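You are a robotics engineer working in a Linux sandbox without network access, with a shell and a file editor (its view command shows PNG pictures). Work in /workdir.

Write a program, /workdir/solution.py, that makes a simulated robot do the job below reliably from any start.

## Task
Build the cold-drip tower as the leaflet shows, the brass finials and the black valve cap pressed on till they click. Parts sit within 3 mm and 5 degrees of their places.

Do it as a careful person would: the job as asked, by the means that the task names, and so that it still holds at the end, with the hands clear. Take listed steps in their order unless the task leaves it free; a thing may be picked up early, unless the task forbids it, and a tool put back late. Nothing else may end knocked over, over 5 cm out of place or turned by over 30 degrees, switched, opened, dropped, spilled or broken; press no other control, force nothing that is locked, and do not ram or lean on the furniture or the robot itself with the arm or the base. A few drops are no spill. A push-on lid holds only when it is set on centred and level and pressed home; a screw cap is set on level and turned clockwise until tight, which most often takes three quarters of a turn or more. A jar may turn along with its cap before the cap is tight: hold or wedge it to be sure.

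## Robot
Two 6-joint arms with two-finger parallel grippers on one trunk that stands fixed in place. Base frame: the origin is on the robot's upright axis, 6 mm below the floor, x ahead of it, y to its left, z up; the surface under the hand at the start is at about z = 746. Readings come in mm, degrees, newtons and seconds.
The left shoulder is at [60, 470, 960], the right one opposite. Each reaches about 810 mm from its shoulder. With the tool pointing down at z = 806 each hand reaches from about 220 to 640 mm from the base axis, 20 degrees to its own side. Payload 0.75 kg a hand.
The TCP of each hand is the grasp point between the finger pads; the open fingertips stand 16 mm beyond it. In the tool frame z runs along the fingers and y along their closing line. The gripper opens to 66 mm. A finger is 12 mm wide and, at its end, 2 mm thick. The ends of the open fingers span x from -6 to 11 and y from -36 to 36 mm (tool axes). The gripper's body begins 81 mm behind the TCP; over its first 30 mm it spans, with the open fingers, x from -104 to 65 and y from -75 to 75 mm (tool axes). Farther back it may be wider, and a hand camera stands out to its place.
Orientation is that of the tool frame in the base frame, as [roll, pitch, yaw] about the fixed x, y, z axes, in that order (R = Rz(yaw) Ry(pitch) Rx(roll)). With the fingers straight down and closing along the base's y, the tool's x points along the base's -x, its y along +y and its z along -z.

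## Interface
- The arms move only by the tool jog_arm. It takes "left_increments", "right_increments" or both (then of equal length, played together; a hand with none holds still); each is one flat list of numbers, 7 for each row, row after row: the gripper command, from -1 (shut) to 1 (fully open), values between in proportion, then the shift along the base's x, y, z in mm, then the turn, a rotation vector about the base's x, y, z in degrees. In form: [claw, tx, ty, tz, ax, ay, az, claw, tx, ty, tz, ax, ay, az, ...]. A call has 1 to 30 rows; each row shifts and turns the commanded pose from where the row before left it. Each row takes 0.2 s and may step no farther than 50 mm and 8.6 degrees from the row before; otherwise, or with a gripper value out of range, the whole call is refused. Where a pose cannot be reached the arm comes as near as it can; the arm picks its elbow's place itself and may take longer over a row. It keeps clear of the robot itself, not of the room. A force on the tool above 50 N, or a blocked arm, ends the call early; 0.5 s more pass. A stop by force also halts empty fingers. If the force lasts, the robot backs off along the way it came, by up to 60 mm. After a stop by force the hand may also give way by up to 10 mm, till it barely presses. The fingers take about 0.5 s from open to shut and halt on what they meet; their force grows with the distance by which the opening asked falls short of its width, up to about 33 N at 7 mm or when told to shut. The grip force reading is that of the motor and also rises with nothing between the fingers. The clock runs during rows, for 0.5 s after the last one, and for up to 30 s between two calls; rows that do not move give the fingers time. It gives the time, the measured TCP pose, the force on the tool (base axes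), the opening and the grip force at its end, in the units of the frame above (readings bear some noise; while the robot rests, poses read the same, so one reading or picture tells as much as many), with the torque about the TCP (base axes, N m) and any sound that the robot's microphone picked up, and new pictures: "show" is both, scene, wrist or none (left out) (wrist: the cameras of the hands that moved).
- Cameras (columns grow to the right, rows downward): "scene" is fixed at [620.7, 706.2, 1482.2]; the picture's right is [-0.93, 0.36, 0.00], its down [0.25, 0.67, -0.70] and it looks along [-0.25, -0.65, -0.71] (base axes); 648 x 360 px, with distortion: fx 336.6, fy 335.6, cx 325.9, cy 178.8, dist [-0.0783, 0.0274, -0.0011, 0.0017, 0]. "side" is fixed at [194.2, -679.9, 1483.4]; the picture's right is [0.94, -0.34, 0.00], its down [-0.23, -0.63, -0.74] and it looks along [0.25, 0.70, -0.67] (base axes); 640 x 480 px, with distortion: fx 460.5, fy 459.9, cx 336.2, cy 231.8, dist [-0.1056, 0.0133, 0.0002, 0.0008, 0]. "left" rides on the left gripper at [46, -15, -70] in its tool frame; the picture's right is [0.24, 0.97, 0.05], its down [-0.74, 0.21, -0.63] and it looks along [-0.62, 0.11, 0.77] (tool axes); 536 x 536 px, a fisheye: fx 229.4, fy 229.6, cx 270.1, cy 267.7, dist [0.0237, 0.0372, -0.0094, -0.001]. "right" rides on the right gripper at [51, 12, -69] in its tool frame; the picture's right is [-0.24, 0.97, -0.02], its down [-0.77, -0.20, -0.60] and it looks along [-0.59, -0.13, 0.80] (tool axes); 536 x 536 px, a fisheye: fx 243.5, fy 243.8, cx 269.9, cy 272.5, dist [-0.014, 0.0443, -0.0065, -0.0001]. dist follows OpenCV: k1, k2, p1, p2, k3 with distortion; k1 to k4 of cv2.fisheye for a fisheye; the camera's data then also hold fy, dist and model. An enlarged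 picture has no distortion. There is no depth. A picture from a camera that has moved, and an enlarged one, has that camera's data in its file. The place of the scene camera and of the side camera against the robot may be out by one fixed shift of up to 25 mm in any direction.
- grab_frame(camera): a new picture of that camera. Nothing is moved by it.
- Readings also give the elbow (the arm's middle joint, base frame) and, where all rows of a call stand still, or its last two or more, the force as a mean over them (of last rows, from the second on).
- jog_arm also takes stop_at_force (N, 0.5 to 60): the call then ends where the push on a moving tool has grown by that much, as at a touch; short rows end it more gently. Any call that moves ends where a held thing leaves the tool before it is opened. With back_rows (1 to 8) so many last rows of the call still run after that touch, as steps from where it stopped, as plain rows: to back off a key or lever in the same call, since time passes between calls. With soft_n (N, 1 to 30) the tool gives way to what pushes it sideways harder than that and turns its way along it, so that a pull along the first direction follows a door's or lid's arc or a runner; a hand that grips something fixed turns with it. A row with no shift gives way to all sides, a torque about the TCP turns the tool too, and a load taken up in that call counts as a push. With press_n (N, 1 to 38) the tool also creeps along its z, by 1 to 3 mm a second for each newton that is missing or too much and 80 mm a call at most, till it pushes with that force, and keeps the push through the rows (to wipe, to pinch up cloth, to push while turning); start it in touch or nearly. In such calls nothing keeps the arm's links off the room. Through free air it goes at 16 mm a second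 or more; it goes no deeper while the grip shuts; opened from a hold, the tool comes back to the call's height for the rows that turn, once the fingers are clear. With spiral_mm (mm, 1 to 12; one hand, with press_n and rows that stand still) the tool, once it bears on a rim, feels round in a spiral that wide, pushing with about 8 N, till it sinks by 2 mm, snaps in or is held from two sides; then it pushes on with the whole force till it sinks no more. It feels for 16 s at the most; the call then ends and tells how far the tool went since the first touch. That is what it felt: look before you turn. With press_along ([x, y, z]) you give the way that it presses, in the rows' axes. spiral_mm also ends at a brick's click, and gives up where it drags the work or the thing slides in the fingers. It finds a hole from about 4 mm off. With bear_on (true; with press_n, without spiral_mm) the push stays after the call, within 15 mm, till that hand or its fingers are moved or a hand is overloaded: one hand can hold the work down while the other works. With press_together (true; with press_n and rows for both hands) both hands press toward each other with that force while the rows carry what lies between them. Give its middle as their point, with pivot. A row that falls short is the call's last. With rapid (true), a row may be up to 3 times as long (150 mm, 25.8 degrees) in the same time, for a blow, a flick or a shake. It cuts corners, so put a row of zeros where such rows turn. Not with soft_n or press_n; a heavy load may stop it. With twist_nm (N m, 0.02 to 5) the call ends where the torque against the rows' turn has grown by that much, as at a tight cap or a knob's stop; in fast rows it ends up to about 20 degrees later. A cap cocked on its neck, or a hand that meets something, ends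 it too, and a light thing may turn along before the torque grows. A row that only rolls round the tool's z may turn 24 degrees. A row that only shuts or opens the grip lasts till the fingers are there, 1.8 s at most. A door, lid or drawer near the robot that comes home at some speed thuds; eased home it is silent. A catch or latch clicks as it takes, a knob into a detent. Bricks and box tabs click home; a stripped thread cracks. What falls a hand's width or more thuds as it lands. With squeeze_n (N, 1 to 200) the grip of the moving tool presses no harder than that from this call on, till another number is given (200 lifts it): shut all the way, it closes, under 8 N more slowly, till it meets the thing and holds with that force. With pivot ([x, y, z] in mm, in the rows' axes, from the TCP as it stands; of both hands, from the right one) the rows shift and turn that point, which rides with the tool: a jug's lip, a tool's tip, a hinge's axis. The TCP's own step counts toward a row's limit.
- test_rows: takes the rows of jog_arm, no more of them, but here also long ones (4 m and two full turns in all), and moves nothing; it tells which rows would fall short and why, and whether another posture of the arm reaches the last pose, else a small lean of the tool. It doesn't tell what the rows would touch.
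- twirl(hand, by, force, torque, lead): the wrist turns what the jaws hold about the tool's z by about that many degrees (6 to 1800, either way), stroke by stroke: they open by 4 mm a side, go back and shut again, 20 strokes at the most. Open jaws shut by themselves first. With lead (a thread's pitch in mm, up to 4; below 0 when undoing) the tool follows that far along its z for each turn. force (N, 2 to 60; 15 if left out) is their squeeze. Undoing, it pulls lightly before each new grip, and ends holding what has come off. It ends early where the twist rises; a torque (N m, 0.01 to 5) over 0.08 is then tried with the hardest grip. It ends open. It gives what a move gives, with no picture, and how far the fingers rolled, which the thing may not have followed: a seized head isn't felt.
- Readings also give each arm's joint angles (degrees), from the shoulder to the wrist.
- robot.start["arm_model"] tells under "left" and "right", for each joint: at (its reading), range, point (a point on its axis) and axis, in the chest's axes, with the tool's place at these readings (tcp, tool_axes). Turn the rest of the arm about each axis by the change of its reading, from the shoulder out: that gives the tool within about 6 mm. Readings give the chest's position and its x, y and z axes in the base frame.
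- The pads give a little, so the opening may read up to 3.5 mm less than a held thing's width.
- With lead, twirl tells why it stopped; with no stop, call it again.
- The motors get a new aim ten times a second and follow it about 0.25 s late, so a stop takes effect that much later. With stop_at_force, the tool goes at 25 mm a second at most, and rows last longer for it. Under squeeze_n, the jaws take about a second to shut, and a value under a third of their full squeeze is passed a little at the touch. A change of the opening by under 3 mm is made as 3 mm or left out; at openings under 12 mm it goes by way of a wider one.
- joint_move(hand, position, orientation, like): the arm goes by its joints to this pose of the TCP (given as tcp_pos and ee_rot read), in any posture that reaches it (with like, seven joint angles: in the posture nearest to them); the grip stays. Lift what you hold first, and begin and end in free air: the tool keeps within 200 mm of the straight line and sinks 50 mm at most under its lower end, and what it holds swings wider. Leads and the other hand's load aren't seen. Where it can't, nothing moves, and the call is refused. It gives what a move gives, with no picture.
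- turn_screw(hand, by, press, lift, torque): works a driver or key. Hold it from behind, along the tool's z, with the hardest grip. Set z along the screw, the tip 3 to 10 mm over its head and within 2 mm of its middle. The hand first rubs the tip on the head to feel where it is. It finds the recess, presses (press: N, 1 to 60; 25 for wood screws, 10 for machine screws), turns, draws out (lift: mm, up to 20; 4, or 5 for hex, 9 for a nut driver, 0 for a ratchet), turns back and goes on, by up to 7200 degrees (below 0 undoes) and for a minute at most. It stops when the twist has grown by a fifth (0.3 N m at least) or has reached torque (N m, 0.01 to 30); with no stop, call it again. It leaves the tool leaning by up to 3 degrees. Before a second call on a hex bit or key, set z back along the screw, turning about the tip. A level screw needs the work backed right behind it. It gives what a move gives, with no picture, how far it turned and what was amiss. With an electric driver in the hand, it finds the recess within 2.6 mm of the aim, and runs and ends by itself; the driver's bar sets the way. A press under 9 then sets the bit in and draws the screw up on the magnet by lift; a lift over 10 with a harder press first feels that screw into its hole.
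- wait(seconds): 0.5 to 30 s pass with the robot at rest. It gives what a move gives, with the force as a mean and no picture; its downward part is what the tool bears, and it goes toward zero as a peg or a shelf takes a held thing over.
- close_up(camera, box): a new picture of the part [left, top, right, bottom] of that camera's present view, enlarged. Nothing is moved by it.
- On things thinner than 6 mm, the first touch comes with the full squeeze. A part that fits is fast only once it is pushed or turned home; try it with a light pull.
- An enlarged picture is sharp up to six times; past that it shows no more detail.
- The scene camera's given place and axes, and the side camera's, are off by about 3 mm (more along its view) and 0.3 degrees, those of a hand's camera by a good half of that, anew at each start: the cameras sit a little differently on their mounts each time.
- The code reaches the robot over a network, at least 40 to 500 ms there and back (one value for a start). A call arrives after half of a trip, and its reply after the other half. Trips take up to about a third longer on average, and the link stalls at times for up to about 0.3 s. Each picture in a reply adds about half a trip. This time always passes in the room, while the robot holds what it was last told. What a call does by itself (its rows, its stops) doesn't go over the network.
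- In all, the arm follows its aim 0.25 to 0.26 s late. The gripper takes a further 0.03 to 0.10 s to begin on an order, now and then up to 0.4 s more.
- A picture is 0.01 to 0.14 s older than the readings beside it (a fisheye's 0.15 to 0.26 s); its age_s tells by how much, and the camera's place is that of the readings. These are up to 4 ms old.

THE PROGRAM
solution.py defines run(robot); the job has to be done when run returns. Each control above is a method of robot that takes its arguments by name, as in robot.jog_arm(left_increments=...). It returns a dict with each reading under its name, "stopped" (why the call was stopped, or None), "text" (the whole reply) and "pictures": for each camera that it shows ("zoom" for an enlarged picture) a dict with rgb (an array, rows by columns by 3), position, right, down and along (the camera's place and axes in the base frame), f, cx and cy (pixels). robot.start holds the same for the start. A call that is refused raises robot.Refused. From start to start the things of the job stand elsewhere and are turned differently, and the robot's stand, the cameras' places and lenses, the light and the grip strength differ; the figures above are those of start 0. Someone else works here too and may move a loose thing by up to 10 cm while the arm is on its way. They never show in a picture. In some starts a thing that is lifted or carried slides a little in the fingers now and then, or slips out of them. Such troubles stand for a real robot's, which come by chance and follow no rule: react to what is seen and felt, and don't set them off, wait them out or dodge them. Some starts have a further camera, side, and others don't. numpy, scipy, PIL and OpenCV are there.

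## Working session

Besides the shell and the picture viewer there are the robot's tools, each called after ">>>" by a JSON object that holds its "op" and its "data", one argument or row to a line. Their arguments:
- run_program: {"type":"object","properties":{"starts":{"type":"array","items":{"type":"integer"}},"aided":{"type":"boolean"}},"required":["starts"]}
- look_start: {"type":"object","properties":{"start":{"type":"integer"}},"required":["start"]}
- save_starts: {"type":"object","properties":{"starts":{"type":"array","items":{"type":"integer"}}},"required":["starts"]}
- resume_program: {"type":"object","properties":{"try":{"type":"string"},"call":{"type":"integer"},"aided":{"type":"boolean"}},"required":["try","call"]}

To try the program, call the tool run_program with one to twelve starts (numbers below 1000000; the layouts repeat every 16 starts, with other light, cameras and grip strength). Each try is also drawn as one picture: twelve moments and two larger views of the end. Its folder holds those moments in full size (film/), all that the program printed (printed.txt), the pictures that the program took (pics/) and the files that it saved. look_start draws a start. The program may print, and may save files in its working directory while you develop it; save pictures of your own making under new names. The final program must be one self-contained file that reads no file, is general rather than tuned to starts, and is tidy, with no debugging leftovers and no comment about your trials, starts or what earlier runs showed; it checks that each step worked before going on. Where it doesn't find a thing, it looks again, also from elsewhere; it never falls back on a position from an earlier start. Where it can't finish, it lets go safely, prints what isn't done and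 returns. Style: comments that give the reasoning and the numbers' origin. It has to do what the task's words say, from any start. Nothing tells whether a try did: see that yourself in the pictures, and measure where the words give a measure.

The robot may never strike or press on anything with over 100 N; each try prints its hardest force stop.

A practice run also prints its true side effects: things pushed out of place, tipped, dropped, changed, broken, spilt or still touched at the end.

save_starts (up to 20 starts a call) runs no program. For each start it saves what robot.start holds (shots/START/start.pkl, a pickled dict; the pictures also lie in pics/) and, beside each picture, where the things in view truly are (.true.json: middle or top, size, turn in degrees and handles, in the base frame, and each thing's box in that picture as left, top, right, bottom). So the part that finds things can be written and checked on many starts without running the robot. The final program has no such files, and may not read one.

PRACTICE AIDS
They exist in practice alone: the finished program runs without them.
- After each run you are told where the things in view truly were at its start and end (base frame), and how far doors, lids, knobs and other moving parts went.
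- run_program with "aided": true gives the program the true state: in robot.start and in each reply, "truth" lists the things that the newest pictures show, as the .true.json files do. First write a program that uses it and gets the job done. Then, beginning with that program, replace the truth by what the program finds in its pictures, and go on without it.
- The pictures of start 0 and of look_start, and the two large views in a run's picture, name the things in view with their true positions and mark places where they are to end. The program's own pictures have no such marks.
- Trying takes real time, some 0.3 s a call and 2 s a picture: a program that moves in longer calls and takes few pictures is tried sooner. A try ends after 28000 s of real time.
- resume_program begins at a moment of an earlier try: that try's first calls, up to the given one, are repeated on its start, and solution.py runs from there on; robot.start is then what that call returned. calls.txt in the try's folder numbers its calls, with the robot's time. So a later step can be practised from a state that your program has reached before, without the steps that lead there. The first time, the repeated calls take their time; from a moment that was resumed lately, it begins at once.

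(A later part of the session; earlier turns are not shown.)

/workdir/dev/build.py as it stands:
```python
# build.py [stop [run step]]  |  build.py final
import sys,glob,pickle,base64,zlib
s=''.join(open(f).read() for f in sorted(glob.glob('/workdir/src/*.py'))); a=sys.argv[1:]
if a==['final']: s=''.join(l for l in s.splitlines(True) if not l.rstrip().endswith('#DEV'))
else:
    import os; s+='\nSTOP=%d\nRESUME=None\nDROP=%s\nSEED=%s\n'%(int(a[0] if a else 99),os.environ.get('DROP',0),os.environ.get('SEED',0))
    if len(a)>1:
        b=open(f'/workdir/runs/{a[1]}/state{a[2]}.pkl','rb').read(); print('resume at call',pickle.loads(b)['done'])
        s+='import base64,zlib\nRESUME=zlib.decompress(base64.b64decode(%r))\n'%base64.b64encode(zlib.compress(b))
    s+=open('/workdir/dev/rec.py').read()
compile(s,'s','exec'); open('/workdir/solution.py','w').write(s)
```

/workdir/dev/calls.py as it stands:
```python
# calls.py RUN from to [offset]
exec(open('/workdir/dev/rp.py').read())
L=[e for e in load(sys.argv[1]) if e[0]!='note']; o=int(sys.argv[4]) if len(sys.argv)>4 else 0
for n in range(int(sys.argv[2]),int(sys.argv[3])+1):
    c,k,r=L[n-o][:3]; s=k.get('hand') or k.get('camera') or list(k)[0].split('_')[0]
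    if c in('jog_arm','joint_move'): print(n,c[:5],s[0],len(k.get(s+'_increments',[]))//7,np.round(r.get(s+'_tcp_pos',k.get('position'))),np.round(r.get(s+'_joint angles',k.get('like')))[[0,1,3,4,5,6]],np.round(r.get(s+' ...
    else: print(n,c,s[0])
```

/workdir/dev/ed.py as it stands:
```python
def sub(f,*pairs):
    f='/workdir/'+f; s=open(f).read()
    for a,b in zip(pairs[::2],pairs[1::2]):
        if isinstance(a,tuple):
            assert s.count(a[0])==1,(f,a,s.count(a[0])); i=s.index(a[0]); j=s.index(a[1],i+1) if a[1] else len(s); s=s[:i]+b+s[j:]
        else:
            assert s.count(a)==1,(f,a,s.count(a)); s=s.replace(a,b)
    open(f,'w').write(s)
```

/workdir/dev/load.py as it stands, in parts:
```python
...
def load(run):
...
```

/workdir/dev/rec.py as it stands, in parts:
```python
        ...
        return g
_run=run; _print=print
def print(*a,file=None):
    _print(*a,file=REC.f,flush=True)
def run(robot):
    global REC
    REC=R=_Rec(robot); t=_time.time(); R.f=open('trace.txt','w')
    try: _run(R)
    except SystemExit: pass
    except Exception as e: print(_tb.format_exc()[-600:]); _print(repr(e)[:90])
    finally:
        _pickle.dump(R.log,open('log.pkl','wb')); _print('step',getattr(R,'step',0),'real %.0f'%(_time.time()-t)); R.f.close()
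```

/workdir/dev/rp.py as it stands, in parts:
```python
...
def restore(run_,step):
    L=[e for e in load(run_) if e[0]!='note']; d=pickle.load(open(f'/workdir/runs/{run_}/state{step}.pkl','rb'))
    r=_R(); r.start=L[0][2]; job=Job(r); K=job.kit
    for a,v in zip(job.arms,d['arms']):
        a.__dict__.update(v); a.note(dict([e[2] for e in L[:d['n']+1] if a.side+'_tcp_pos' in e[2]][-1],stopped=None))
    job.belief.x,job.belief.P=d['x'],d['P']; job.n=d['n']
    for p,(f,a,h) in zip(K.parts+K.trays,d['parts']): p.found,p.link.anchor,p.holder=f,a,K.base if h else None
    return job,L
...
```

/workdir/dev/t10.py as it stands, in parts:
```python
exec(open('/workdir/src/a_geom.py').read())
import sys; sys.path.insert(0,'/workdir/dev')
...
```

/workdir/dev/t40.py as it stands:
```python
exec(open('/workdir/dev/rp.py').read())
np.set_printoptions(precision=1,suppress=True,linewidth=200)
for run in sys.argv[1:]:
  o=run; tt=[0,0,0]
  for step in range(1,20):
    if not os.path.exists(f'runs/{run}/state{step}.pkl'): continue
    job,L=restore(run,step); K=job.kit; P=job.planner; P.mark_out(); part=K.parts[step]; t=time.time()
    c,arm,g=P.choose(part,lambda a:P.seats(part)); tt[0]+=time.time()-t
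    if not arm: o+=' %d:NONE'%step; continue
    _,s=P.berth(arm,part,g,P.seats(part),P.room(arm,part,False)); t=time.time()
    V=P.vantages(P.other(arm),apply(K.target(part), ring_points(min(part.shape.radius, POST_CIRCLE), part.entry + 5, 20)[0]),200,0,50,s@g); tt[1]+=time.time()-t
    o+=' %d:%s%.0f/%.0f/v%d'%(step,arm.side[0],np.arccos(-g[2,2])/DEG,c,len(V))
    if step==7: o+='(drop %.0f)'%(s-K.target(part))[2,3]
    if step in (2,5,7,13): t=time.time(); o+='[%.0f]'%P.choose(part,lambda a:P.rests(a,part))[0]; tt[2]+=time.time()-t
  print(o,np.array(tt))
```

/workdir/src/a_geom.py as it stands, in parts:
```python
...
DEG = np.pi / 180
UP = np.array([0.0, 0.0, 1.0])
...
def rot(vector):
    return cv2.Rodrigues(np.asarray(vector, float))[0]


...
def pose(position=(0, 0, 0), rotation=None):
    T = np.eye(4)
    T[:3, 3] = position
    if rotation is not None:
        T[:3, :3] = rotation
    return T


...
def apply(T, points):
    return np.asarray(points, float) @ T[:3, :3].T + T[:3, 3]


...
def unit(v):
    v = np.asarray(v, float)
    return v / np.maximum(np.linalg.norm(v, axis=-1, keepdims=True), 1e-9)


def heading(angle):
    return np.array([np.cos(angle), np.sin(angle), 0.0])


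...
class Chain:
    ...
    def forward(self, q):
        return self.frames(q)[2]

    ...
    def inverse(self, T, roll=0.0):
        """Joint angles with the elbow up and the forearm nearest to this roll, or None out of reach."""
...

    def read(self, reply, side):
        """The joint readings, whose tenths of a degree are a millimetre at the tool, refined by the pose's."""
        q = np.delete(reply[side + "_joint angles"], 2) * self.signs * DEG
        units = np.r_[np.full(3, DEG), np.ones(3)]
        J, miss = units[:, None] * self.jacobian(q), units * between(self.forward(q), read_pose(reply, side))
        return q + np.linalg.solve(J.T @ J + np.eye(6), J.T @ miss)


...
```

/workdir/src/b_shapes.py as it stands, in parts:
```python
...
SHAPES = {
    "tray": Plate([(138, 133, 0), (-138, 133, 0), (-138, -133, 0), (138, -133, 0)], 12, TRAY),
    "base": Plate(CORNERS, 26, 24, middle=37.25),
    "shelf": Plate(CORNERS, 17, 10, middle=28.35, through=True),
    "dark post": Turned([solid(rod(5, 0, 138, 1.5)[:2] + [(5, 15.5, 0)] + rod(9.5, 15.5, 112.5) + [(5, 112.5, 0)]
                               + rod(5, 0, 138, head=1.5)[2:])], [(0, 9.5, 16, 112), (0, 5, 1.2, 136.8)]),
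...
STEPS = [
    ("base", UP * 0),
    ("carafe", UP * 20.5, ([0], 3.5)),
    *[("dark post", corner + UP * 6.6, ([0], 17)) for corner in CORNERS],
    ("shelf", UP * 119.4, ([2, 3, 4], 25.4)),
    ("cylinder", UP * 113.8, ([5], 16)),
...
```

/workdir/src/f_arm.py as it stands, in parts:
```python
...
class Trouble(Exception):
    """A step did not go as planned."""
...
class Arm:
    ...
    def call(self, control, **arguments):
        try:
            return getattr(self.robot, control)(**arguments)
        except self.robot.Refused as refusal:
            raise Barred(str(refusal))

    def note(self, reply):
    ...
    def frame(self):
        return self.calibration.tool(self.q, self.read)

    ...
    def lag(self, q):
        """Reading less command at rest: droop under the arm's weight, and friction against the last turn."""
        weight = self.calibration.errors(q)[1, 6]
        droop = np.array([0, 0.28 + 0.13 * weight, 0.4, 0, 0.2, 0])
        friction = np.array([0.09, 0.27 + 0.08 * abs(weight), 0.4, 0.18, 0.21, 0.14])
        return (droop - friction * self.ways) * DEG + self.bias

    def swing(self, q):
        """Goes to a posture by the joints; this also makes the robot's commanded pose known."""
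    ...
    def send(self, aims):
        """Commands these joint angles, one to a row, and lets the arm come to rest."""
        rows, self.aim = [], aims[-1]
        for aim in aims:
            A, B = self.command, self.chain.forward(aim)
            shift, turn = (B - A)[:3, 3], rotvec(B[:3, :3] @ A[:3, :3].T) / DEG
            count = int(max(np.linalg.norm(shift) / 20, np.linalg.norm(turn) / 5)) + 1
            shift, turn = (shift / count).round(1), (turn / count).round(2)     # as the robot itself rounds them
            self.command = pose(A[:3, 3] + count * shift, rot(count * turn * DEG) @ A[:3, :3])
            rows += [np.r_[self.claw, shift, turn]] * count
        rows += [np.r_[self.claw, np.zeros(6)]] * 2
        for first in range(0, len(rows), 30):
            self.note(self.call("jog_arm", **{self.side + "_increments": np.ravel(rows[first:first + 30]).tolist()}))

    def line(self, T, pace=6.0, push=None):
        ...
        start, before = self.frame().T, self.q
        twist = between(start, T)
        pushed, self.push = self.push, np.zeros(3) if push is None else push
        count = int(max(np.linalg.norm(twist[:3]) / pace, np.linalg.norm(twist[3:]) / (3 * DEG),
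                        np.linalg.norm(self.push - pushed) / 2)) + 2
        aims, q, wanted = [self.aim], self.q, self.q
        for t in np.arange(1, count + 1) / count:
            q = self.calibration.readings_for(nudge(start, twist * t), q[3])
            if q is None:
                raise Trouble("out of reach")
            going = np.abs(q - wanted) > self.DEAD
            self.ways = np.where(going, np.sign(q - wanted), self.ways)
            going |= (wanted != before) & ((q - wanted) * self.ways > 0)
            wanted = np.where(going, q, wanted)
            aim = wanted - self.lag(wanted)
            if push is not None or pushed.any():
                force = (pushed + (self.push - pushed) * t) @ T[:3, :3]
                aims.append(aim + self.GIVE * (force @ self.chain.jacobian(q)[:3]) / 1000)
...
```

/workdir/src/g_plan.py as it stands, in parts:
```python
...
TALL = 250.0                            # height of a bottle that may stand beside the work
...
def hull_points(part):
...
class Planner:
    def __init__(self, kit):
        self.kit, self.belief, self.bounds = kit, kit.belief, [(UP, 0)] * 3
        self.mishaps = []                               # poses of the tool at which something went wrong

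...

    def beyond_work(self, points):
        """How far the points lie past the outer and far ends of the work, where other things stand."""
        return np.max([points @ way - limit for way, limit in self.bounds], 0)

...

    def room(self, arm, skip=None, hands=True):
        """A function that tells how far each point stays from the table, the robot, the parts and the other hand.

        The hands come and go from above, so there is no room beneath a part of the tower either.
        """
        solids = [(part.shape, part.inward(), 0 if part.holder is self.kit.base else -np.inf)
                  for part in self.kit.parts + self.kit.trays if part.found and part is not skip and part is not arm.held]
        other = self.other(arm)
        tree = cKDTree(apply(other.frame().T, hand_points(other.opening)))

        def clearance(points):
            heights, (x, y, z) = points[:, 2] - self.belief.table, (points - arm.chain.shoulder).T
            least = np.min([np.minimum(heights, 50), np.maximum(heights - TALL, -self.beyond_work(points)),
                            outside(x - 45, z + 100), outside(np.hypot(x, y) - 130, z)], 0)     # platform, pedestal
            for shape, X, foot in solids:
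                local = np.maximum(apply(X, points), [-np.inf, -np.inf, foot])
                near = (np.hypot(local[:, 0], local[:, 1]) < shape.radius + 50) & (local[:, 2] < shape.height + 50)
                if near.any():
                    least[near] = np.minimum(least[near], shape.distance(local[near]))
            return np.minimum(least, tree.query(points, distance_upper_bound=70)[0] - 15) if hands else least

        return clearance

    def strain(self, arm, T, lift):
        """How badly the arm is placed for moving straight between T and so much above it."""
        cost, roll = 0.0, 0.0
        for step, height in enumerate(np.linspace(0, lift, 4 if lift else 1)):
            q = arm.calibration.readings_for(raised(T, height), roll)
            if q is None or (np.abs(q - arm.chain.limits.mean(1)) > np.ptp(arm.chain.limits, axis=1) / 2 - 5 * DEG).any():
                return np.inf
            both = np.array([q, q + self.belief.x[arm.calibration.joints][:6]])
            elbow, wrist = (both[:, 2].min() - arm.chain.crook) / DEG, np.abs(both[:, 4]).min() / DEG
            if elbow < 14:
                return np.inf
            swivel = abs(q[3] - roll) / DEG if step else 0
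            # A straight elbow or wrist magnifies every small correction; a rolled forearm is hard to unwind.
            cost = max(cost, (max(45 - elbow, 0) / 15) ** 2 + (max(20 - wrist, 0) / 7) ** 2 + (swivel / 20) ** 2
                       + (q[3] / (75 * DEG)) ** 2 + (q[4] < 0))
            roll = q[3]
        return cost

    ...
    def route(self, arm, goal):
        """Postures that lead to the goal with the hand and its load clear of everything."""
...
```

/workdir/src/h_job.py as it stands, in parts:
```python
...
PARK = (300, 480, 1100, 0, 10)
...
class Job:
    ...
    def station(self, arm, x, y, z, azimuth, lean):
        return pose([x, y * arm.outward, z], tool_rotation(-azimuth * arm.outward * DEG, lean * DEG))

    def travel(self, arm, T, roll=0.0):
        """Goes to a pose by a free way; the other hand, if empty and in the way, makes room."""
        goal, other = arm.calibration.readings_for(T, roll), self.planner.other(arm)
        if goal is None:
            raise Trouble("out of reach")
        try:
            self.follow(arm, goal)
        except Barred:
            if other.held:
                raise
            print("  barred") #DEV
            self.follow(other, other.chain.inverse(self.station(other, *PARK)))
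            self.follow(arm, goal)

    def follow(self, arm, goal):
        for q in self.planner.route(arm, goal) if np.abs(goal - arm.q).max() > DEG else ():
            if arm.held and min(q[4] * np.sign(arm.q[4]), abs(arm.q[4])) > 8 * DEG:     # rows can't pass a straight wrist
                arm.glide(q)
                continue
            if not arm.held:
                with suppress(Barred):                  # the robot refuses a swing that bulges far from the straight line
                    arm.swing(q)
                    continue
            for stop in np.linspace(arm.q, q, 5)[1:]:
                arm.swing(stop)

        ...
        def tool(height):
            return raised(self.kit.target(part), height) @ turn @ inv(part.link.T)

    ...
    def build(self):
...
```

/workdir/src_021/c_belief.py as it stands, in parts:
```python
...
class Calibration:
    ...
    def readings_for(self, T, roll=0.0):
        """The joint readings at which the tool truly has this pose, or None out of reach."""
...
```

```bash
cd /workdir
python3 dev/calls.py 021_start14 187 190; python3 dev/calls.py 021_start6 311 314; ls runs/023_start42 | grep -v "^v0" | tr '\n' ' '; grep -n "def aloft" -A62 src/g_plan.py
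```

```text
187 jog_a l 4 [ 493.  139. 1018.] [36. 23. 70.  3. 66. -0.] [ 6. -4.  2.] 0.0  
188 jog_a l 4 [ 493.  139. 1018.] [36. 23. 70.  3. 66. -0.] [ 5. -2. -0.] 10.0  
189 jog_a l 30 [ 562.  188. 1115.] [28. 42. 16.  3. 99.  1.] [-2.  2. -0.] 10.0  SHORT
190 jog_a l 4 [ 563.  188. 1117.] [ 28.  43.  14.   3. 100.   1.] [-1.  0.  1.] 66.0  
311 jog_a l 4 [ 548.   84. 1025.] [40. 40. 39. -4. 74. 18.] [ 9. -8.  2.] 0.0  
312 jog_a l 4 [ 549.   84. 1025.] [40. 40. 39. -4. 74. 18.] [ 8. -7.  3.] 10.0  
313 jog_a l 13 [ 554.   76. 1034.] [40. 51. 16. -4. 88. 24.] [-4.  3. -0.] 10.0  SHORT
314 jog_a l 4 [ 556.   75. 1022.] [40. 55. 12. -4. 90. 24.] [ 1. -1. -1.] 65.8  
calls.txt film film.png log.pkl pics printed.txt solution.py state0.pkl state19.pkl trace.txt 268:    def aloft(self, arm, q, height, flare=0.0):
269-        """A posture like q with the tool at least this high, drawn in toward the shoulder if need be.
270-
271-        With a flare, the tool also moves off from the tower by that share of its rise.
272-        """
273-        T = arm.calibration.tool(q, arm.chain.forward(q)).T
274-        rise = max(height - T[2, 3], 0)
275-        T[:3, 3] += rise * UP + flare * min(rise, 120) * unit((T - self.kit.base.frame().T)[:3, 3] * [1, 1, 0])
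276-        for _ in range(30):
277-            lifted = arm.calibration.readings_for(T, q[3])
278-            if lifted is not None and lifted[2] - arm.chain.crook > min(20 * DEG, q[2] - arm.chain.crook - DEG):
279-                return lifted
280-            T[:3, 3] -= 10 * heading(q[0])
281-        return q
282-
283-    def route(self, arm, goal):
284-        """Postures that lead to the goal with the hand and its load clear of everything."""
285-        clearance = self.room(arm)
286-        points = np.vstack([hand_points(arm.opening)[::2]] + ([apply(arm.held.link.T, hull_points(arm.held))] if arm.held else []))
287-
288-        def tool(q):
289-            return arm.calibration.tool(q, arm.chain.forward(q)).T
290-
291-        ends = [apply(tool(q), points) for q in (arm.q, goal)]
292-        rooms, low = [clearance(end).min() for end in ends], min(tool(q)[2, 3] for q in (arm.q, goal))
293-        options, legs = [], {}
294-
295-        def shortfall(a, b):
296-            worst = 0.0
297-            for q in np.linspace(a, b, int(np.abs((b - a) / [1, 1, 1, 3, 3, 4]).max() / (2.5 * DEG)) + 4)[1:]:
298-                placed = apply(tool(q), points)
299-                # The soft arm strays up to 3 cm under way, less so near the ends.
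300-                wanted = min([35] + [room - 3 + 0.15 * np.linalg.norm(placed - end, axis=1).min()
301-                                     for room, end in zip(rooms, ends)])
302-                worst = max(worst, (wanted - clearance(placed).min()) / max(wanted, 5))
303-            return worst
304-
305-        ladders = [(0, ()), (0, (50,)), (0, (40, 100)), (0.4, (60,))]
306-        for height, (flare, rungs) in product(low + np.arange(0, 400, 40), ladders):
307-            up, down = ([self.aloft(arm, q, min(tool(q)[2, 3] + rung, height), flare) for rung in (*rungs, np.inf)]
308-                        for q in (arm.q, goal))
309-            stops = [arm.q]
310-            for q in up + down[::-1]:
311-                if min(np.abs(q - stops[-1]).max(), np.abs(q - goal).max()) > DEG:
312-                    stops.append(q)
313-            ways = [(tuple(a), tuple(b)) for a, b in zip(stops, stops[1:] + [goal])]
314-            legs.update({way: shortfall(*np.array(way)) for way in ways if way not in legs})
315-            options.append((max(legs[way] for way in ways), stops[1:] + [goal]))
316-            if options[-1][0] < 0.1:
317-                break
318-        worst, stops = min(options, key=lambda option: option[0])
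319-        if worst > 0.1: print("  route shortfall %.2f" % worst, np.round(rooms)) #DEV
320-        if worst > 0.75:
321-            raise Barred("no free way")
322-        return stops
323-
324-    def vantages(self, arm, points, distance, turn, lean, worker=None):
325-        """Poses, best first, from which the points show past the fingers, about so far off, turned and leaning.
326-
327-        Beside a working hand's pose, the view is to be across that hand's. Else the place is not well known
328-        yet, and the hand stays higher than any part stands.
329-        """
330-        clearance, middle, hand, options = self.room(arm, hands=False), points.mean(0), hand_points(66), []
```

```bash
cd /workdir && cat > /tmp/e1.py <<'E'
import sys; sys.path.insert(0,'dev')
from ed import sub
sub('src/g_plan.py',
 'self.kit, self.belief, self.bounds = kit, kit.belief, [(UP, 0)] * 3','self.kit, self.belief = kit, kit.belief\n        self.ways, self.inner, self.outer = np.eye(3), np.zeros(3), np.zeros(3)     # the work\'s sides, see mark_out',
 ('    def beyond_work(self','    def room(self'),'''    def intrusion(self, points, limits):
        """How deep the points lie where other things may stand: past the work's outer and far ends."""
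        return np.minimum((points @ self.ways.T - limits).max(1), self.belief.table + TALL - points[:, 2])

    def mark_out(self):
        """The work reaches to a little past the trays; at need, to a hand's width past any part beside them."""
        left, right = (tray.frame().T[:3, 3] for tray in self.kit.trays)
        along = unit((left - right) * [1, 1, 0])
        edges = np.vstack([apply(tray.frame().T, hull_points(tray)) for tray in self.kit.trays])
        parts = np.array([part.frame().T[:3, 3] for part in self.kit.parts if part.found and not part.holder])
        self.ways = np.array([along, -along, np.cross(along, UP)])
        self.inner = (edges @ self.ways.T).max(0) + 50
        self.outer = np.max([self.outer, self.inner, (parts @ self.ways.T).max(0) + 110], 0)

''',
 'np.maximum(heights - TALL, -self.beyond_work(points)),','-self.intrusion(points, self.outer),',
 ('        With a flare, the tool also','        for _ in range(30):'),'''        With a flare, a tool near the tower also moves off from it by that share of its rise.
        """
        T = arm.calibration.tool(q, arm.chain.forward(q)).T
        rise, off = max(height - T[2, 3], 0), (T - self.kit.base.frame().T)[:3, 3] * [1, 1, 0]
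        T[:3, 3] += rise * UP + flare * np.clip(260 - np.linalg.norm(off), 0, min(rise, 120)) * unit(off)
''',
 '                return lifted','                return np.clip(lifted, *(arm.chain.limits + [5 * DEG, -5 * DEG]).T)',
 '''    def route(self, arm, goal):
        """Postures that lead to the goal with the hand and its load clear of everything."""''','''    def route(self, arm, goal, least=0.0):
        """Postures that lead to the goal, by way of at least this height, with the hand and its load clear of everything."""''',
 '''        rooms, low = [clearance(end).min() for end in ends], min(tool(q)[2, 3] for q in (arm.q, goal))
''','''        rooms, low = [clearance(end).min() for end in ends], max(min(tool(q)[2, 3] for q in (arm.q, goal)), least)
''',
 '''                worst = max(worst, (wanted - clearance(placed).min()) / max(wanted, 5))''',
 '''                aside = np.min([np.linalg.norm((placed - end)[:, :2], axis=1) for end in ends], 0) - 25
                risk = np.minimum(aside, self.intrusion(placed, self.inner)).max() / 100    # off the trays, keep plumb
                worst = max(worst, (wanted - clearance(placed).min()) / max(wanted, 5), min(risk, 0.7))''')
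sub('src/f_arm.py',
 '''            self.note(self.call("jog_arm", **{self.side + "_increments": np.ravel(rows[first:first + 30]).tolist()}))
''','''            reply = self.call("jog_arm", **{self.side + "_increments": np.ravel(rows[first:first + 30]).tolist()})
            self.note(reply)
            if "out of reach" in reply["text"]:         # the later rows were left out, so the command is unknown
                self.aim = self.q - self.lag(self.q)
                self.command = self.chain.forward(self.aim)
                self.swing(self.q)
                raise Trouble("the arm fell short")
''',
 '''            if q is None:
                raise Trouble("out of reach")''','''            if not self.chain.allows(q, 2 * DEG):
                raise Trouble("out of reach")''')
sub('src/a_geom.py','''    def read(self, reply, side):''','''    def allows(self, q, margin):
        """Whether q is a posture, and one that keeps this margin to the joints' ends."""
        return q is not None and ((q > self.limits[:, 0] + margin) & (q < self.limits[:, 1] - margin)).all()

    def read(self, reply, side):''')
sub('src/g_plan.py','if q is None or (np.abs(q - arm.chain.limits.mean(1)) > np.ptp(arm.chain.limits, axis=1) / 2 - 5 * DEG).any():','if not arm.chain.allows(q, 5 * DEG):')
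sub('src/h_job.py',
 ('    def travel(self','            if arm.held and min(q[4]'),'''    def travel(self, arm, T, roll=0.0):
        """Goes to a pose by a free way; failing that, by a high one, for which the other hand makes room if empty."""
        goal, other = arm.calibration.readings_for(T, roll), self.planner.other(arm)
        if not arm.chain.allows(goal, 2 * DEG):
            raise Trouble("out of reach")
        try:
            self.follow(arm, goal)
        except Barred:
            print("  barred") #DEV
            if not other.held:
                with suppress(Barred):
                    self.follow(other, other.chain.inverse(self.station(other, *PARK)))
            self.follow(arm, goal, self.belief.table + TALL + 50)

    def follow(self, arm, goal, height=0.0):
        for q in self.planner.route(arm, goal, height) if np.abs(goal - arm.q).max() > DEG else ():
''')
E
python3 /tmp/e1.py; cat > dev/t63.py <<'E'
exec(open('/workdir/dev/rp.py').read())
job,L=restore('022_start42',19); K=job.kit; P=job.planner; P.mark_out(); a=job.arms[1]; print(P.inner,P.outer)
for q0,q1 in (([-9,8,130,-95,-9,-96],[28,24,142,4,-44,-2]),([28,52,62,6,103,-2],[44,15,70,17,15,-17])):
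    a.q=np.array(q0)*DEG; a.read=a.chain.forward(a.q); a.opening=25; job.arms[0].q=np.array([0,-29,110,0,88,0])*DEG; job.arms[0].read=job.arms[0].chain.forward(job.arms[0].q)
    t=time.time()
    for q in P.route(a,np.array(q1)*DEG): print(a.chain.forward(q)[:3,3].round(),(q/DEG).round())
    print(time.time()-t)
E
python3 dev/t63.py
```

```text
[506.39 486.33 767.35] [506.39 564.43 767.35]
[ 494. -500.  978.] [  -9.   -4.  122. -151.  -23.  -39.]
[ 430. -276.  972.] [ 28.  -9. 137.   2.  -6.   0.]
[ 434. -282.  813.] [ 28.  24. 142.   4. -44.  -2.]
0.35674118995666504
[ 441. -247.  967.] [ 28.  42.  49.   6. 121.  -1.]
[ 503.  -21. 1228.] [ 44.  15.  70.  17.  15. -17.]
0.2486739158630371
```

```bash
cd /workdir && grep -n "NAMES" dev/off.py | head -2 | cut -c1-400; cat > /tmp/e1.py <<'E'
import sys; sys.path.insert(0,'dev')
from ed import sub
sub('dev/rec.py','''    finally:
''','''    finally:
        try: _print(_score(R.grab_frame(camera='scene')['truth'],R.job.belief.scale))
        except Exception as e: _print('noscore')
''','_run=run; _print=print','''def _score(tr,s):
    def axis(t): return np.array(t['centre'])-(16.5*s*heading((t['yaw']+90)*DEG) if t['name'][-5:] in(' base','shelf') else 0)
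    b=[t for t in tr if t['name'].endswith('tower base')][0]; B=pose(axis(b)-12*s*UP,rot(UP*(b['yaw']+90)*DEG)); o=[]
    for t in tr:
        c=[axis(t)-apply(B,(st[1]+UP*SHAPES[st[0]].height/2)*s) for st in STEPS if t['name'].endswith(st[0])]
        if c: d=min(c,key=np.linalg.norm); o.append((np.linalg.norm(d),t['name'][-9:],np.hypot(*d[:2]),d[2]))
    return 'n%d '%len(o)+' '.join('%s %.1f/%.1f'%e[1:] for e in sorted(o)[::-1][:2])
_run=run; _print=print''')
E
python3 /tmp/e1.py; python3 - <<'E'
import pickle
A=pickle.load(open('/workdir/runs/022_start40/log.pkl','rb')); print([e[2]['truth'][0] for e in A if e[0]!='note' and e[2].get('truth')][-1])
E
grep -n "^CORNERS" src/b_shapes.py
```

```text
9:NAMES={'drip tower base':'base','dark post':'dark post','pale post':'pale post','tower shelf':'shelf','drip carafe':'carafe','grounds cylinder':'cylinder','drip sieve':'sieve','shower dish':'dish','water tank':'tank','valve stem':'stem','tank lid':'lid'}
11:    k=NAMES[t['name']]; p=np.r_[t['centre'][:2],t['centre'][2]-SHAPES[k].height*s/2]; a=(t['yaw']+90)*DEG
{'name': 'drip tower base', 'centre': [357.0, 76.0, 743.0], 'size': [163.0, 148.0, 24.0], 'yaw': -78.0, 'tilt': 0, 'foot_top_z': [731.0, 754.0]}
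9:CORNERS = np.array([heading(k * 120 * DEG) for k in range(3)]) * POST_CIRCLE
```

```bash
cd /workdir && cp -r src src_024 && python3 dev/build.py && python3 dev/t40.py 022_start40 2>&1 | tail -3 | cut -c1-300
```

```text
022_start40 1:r30/1/v23 2:l25/1/v30[17] 3:l20/1/v31 4:l25/1/v29 5:l10/1/v74[inf] 6:r25/1/v54 7:l5/2/v46(drop 0)[1] 8:r20/1/v55 9:l20/1/v63 10:l20/1/v63 11:l15/1/v59 12:r45/2/v96 13:l5/1/v59[2] 14:l5/1/v54 15:l10/1/v58 16:r35/1/v75 17:l25/2/v75 18:r40/2/v81 19:r45/3/v84 [8.8 5.3 5.3]
```

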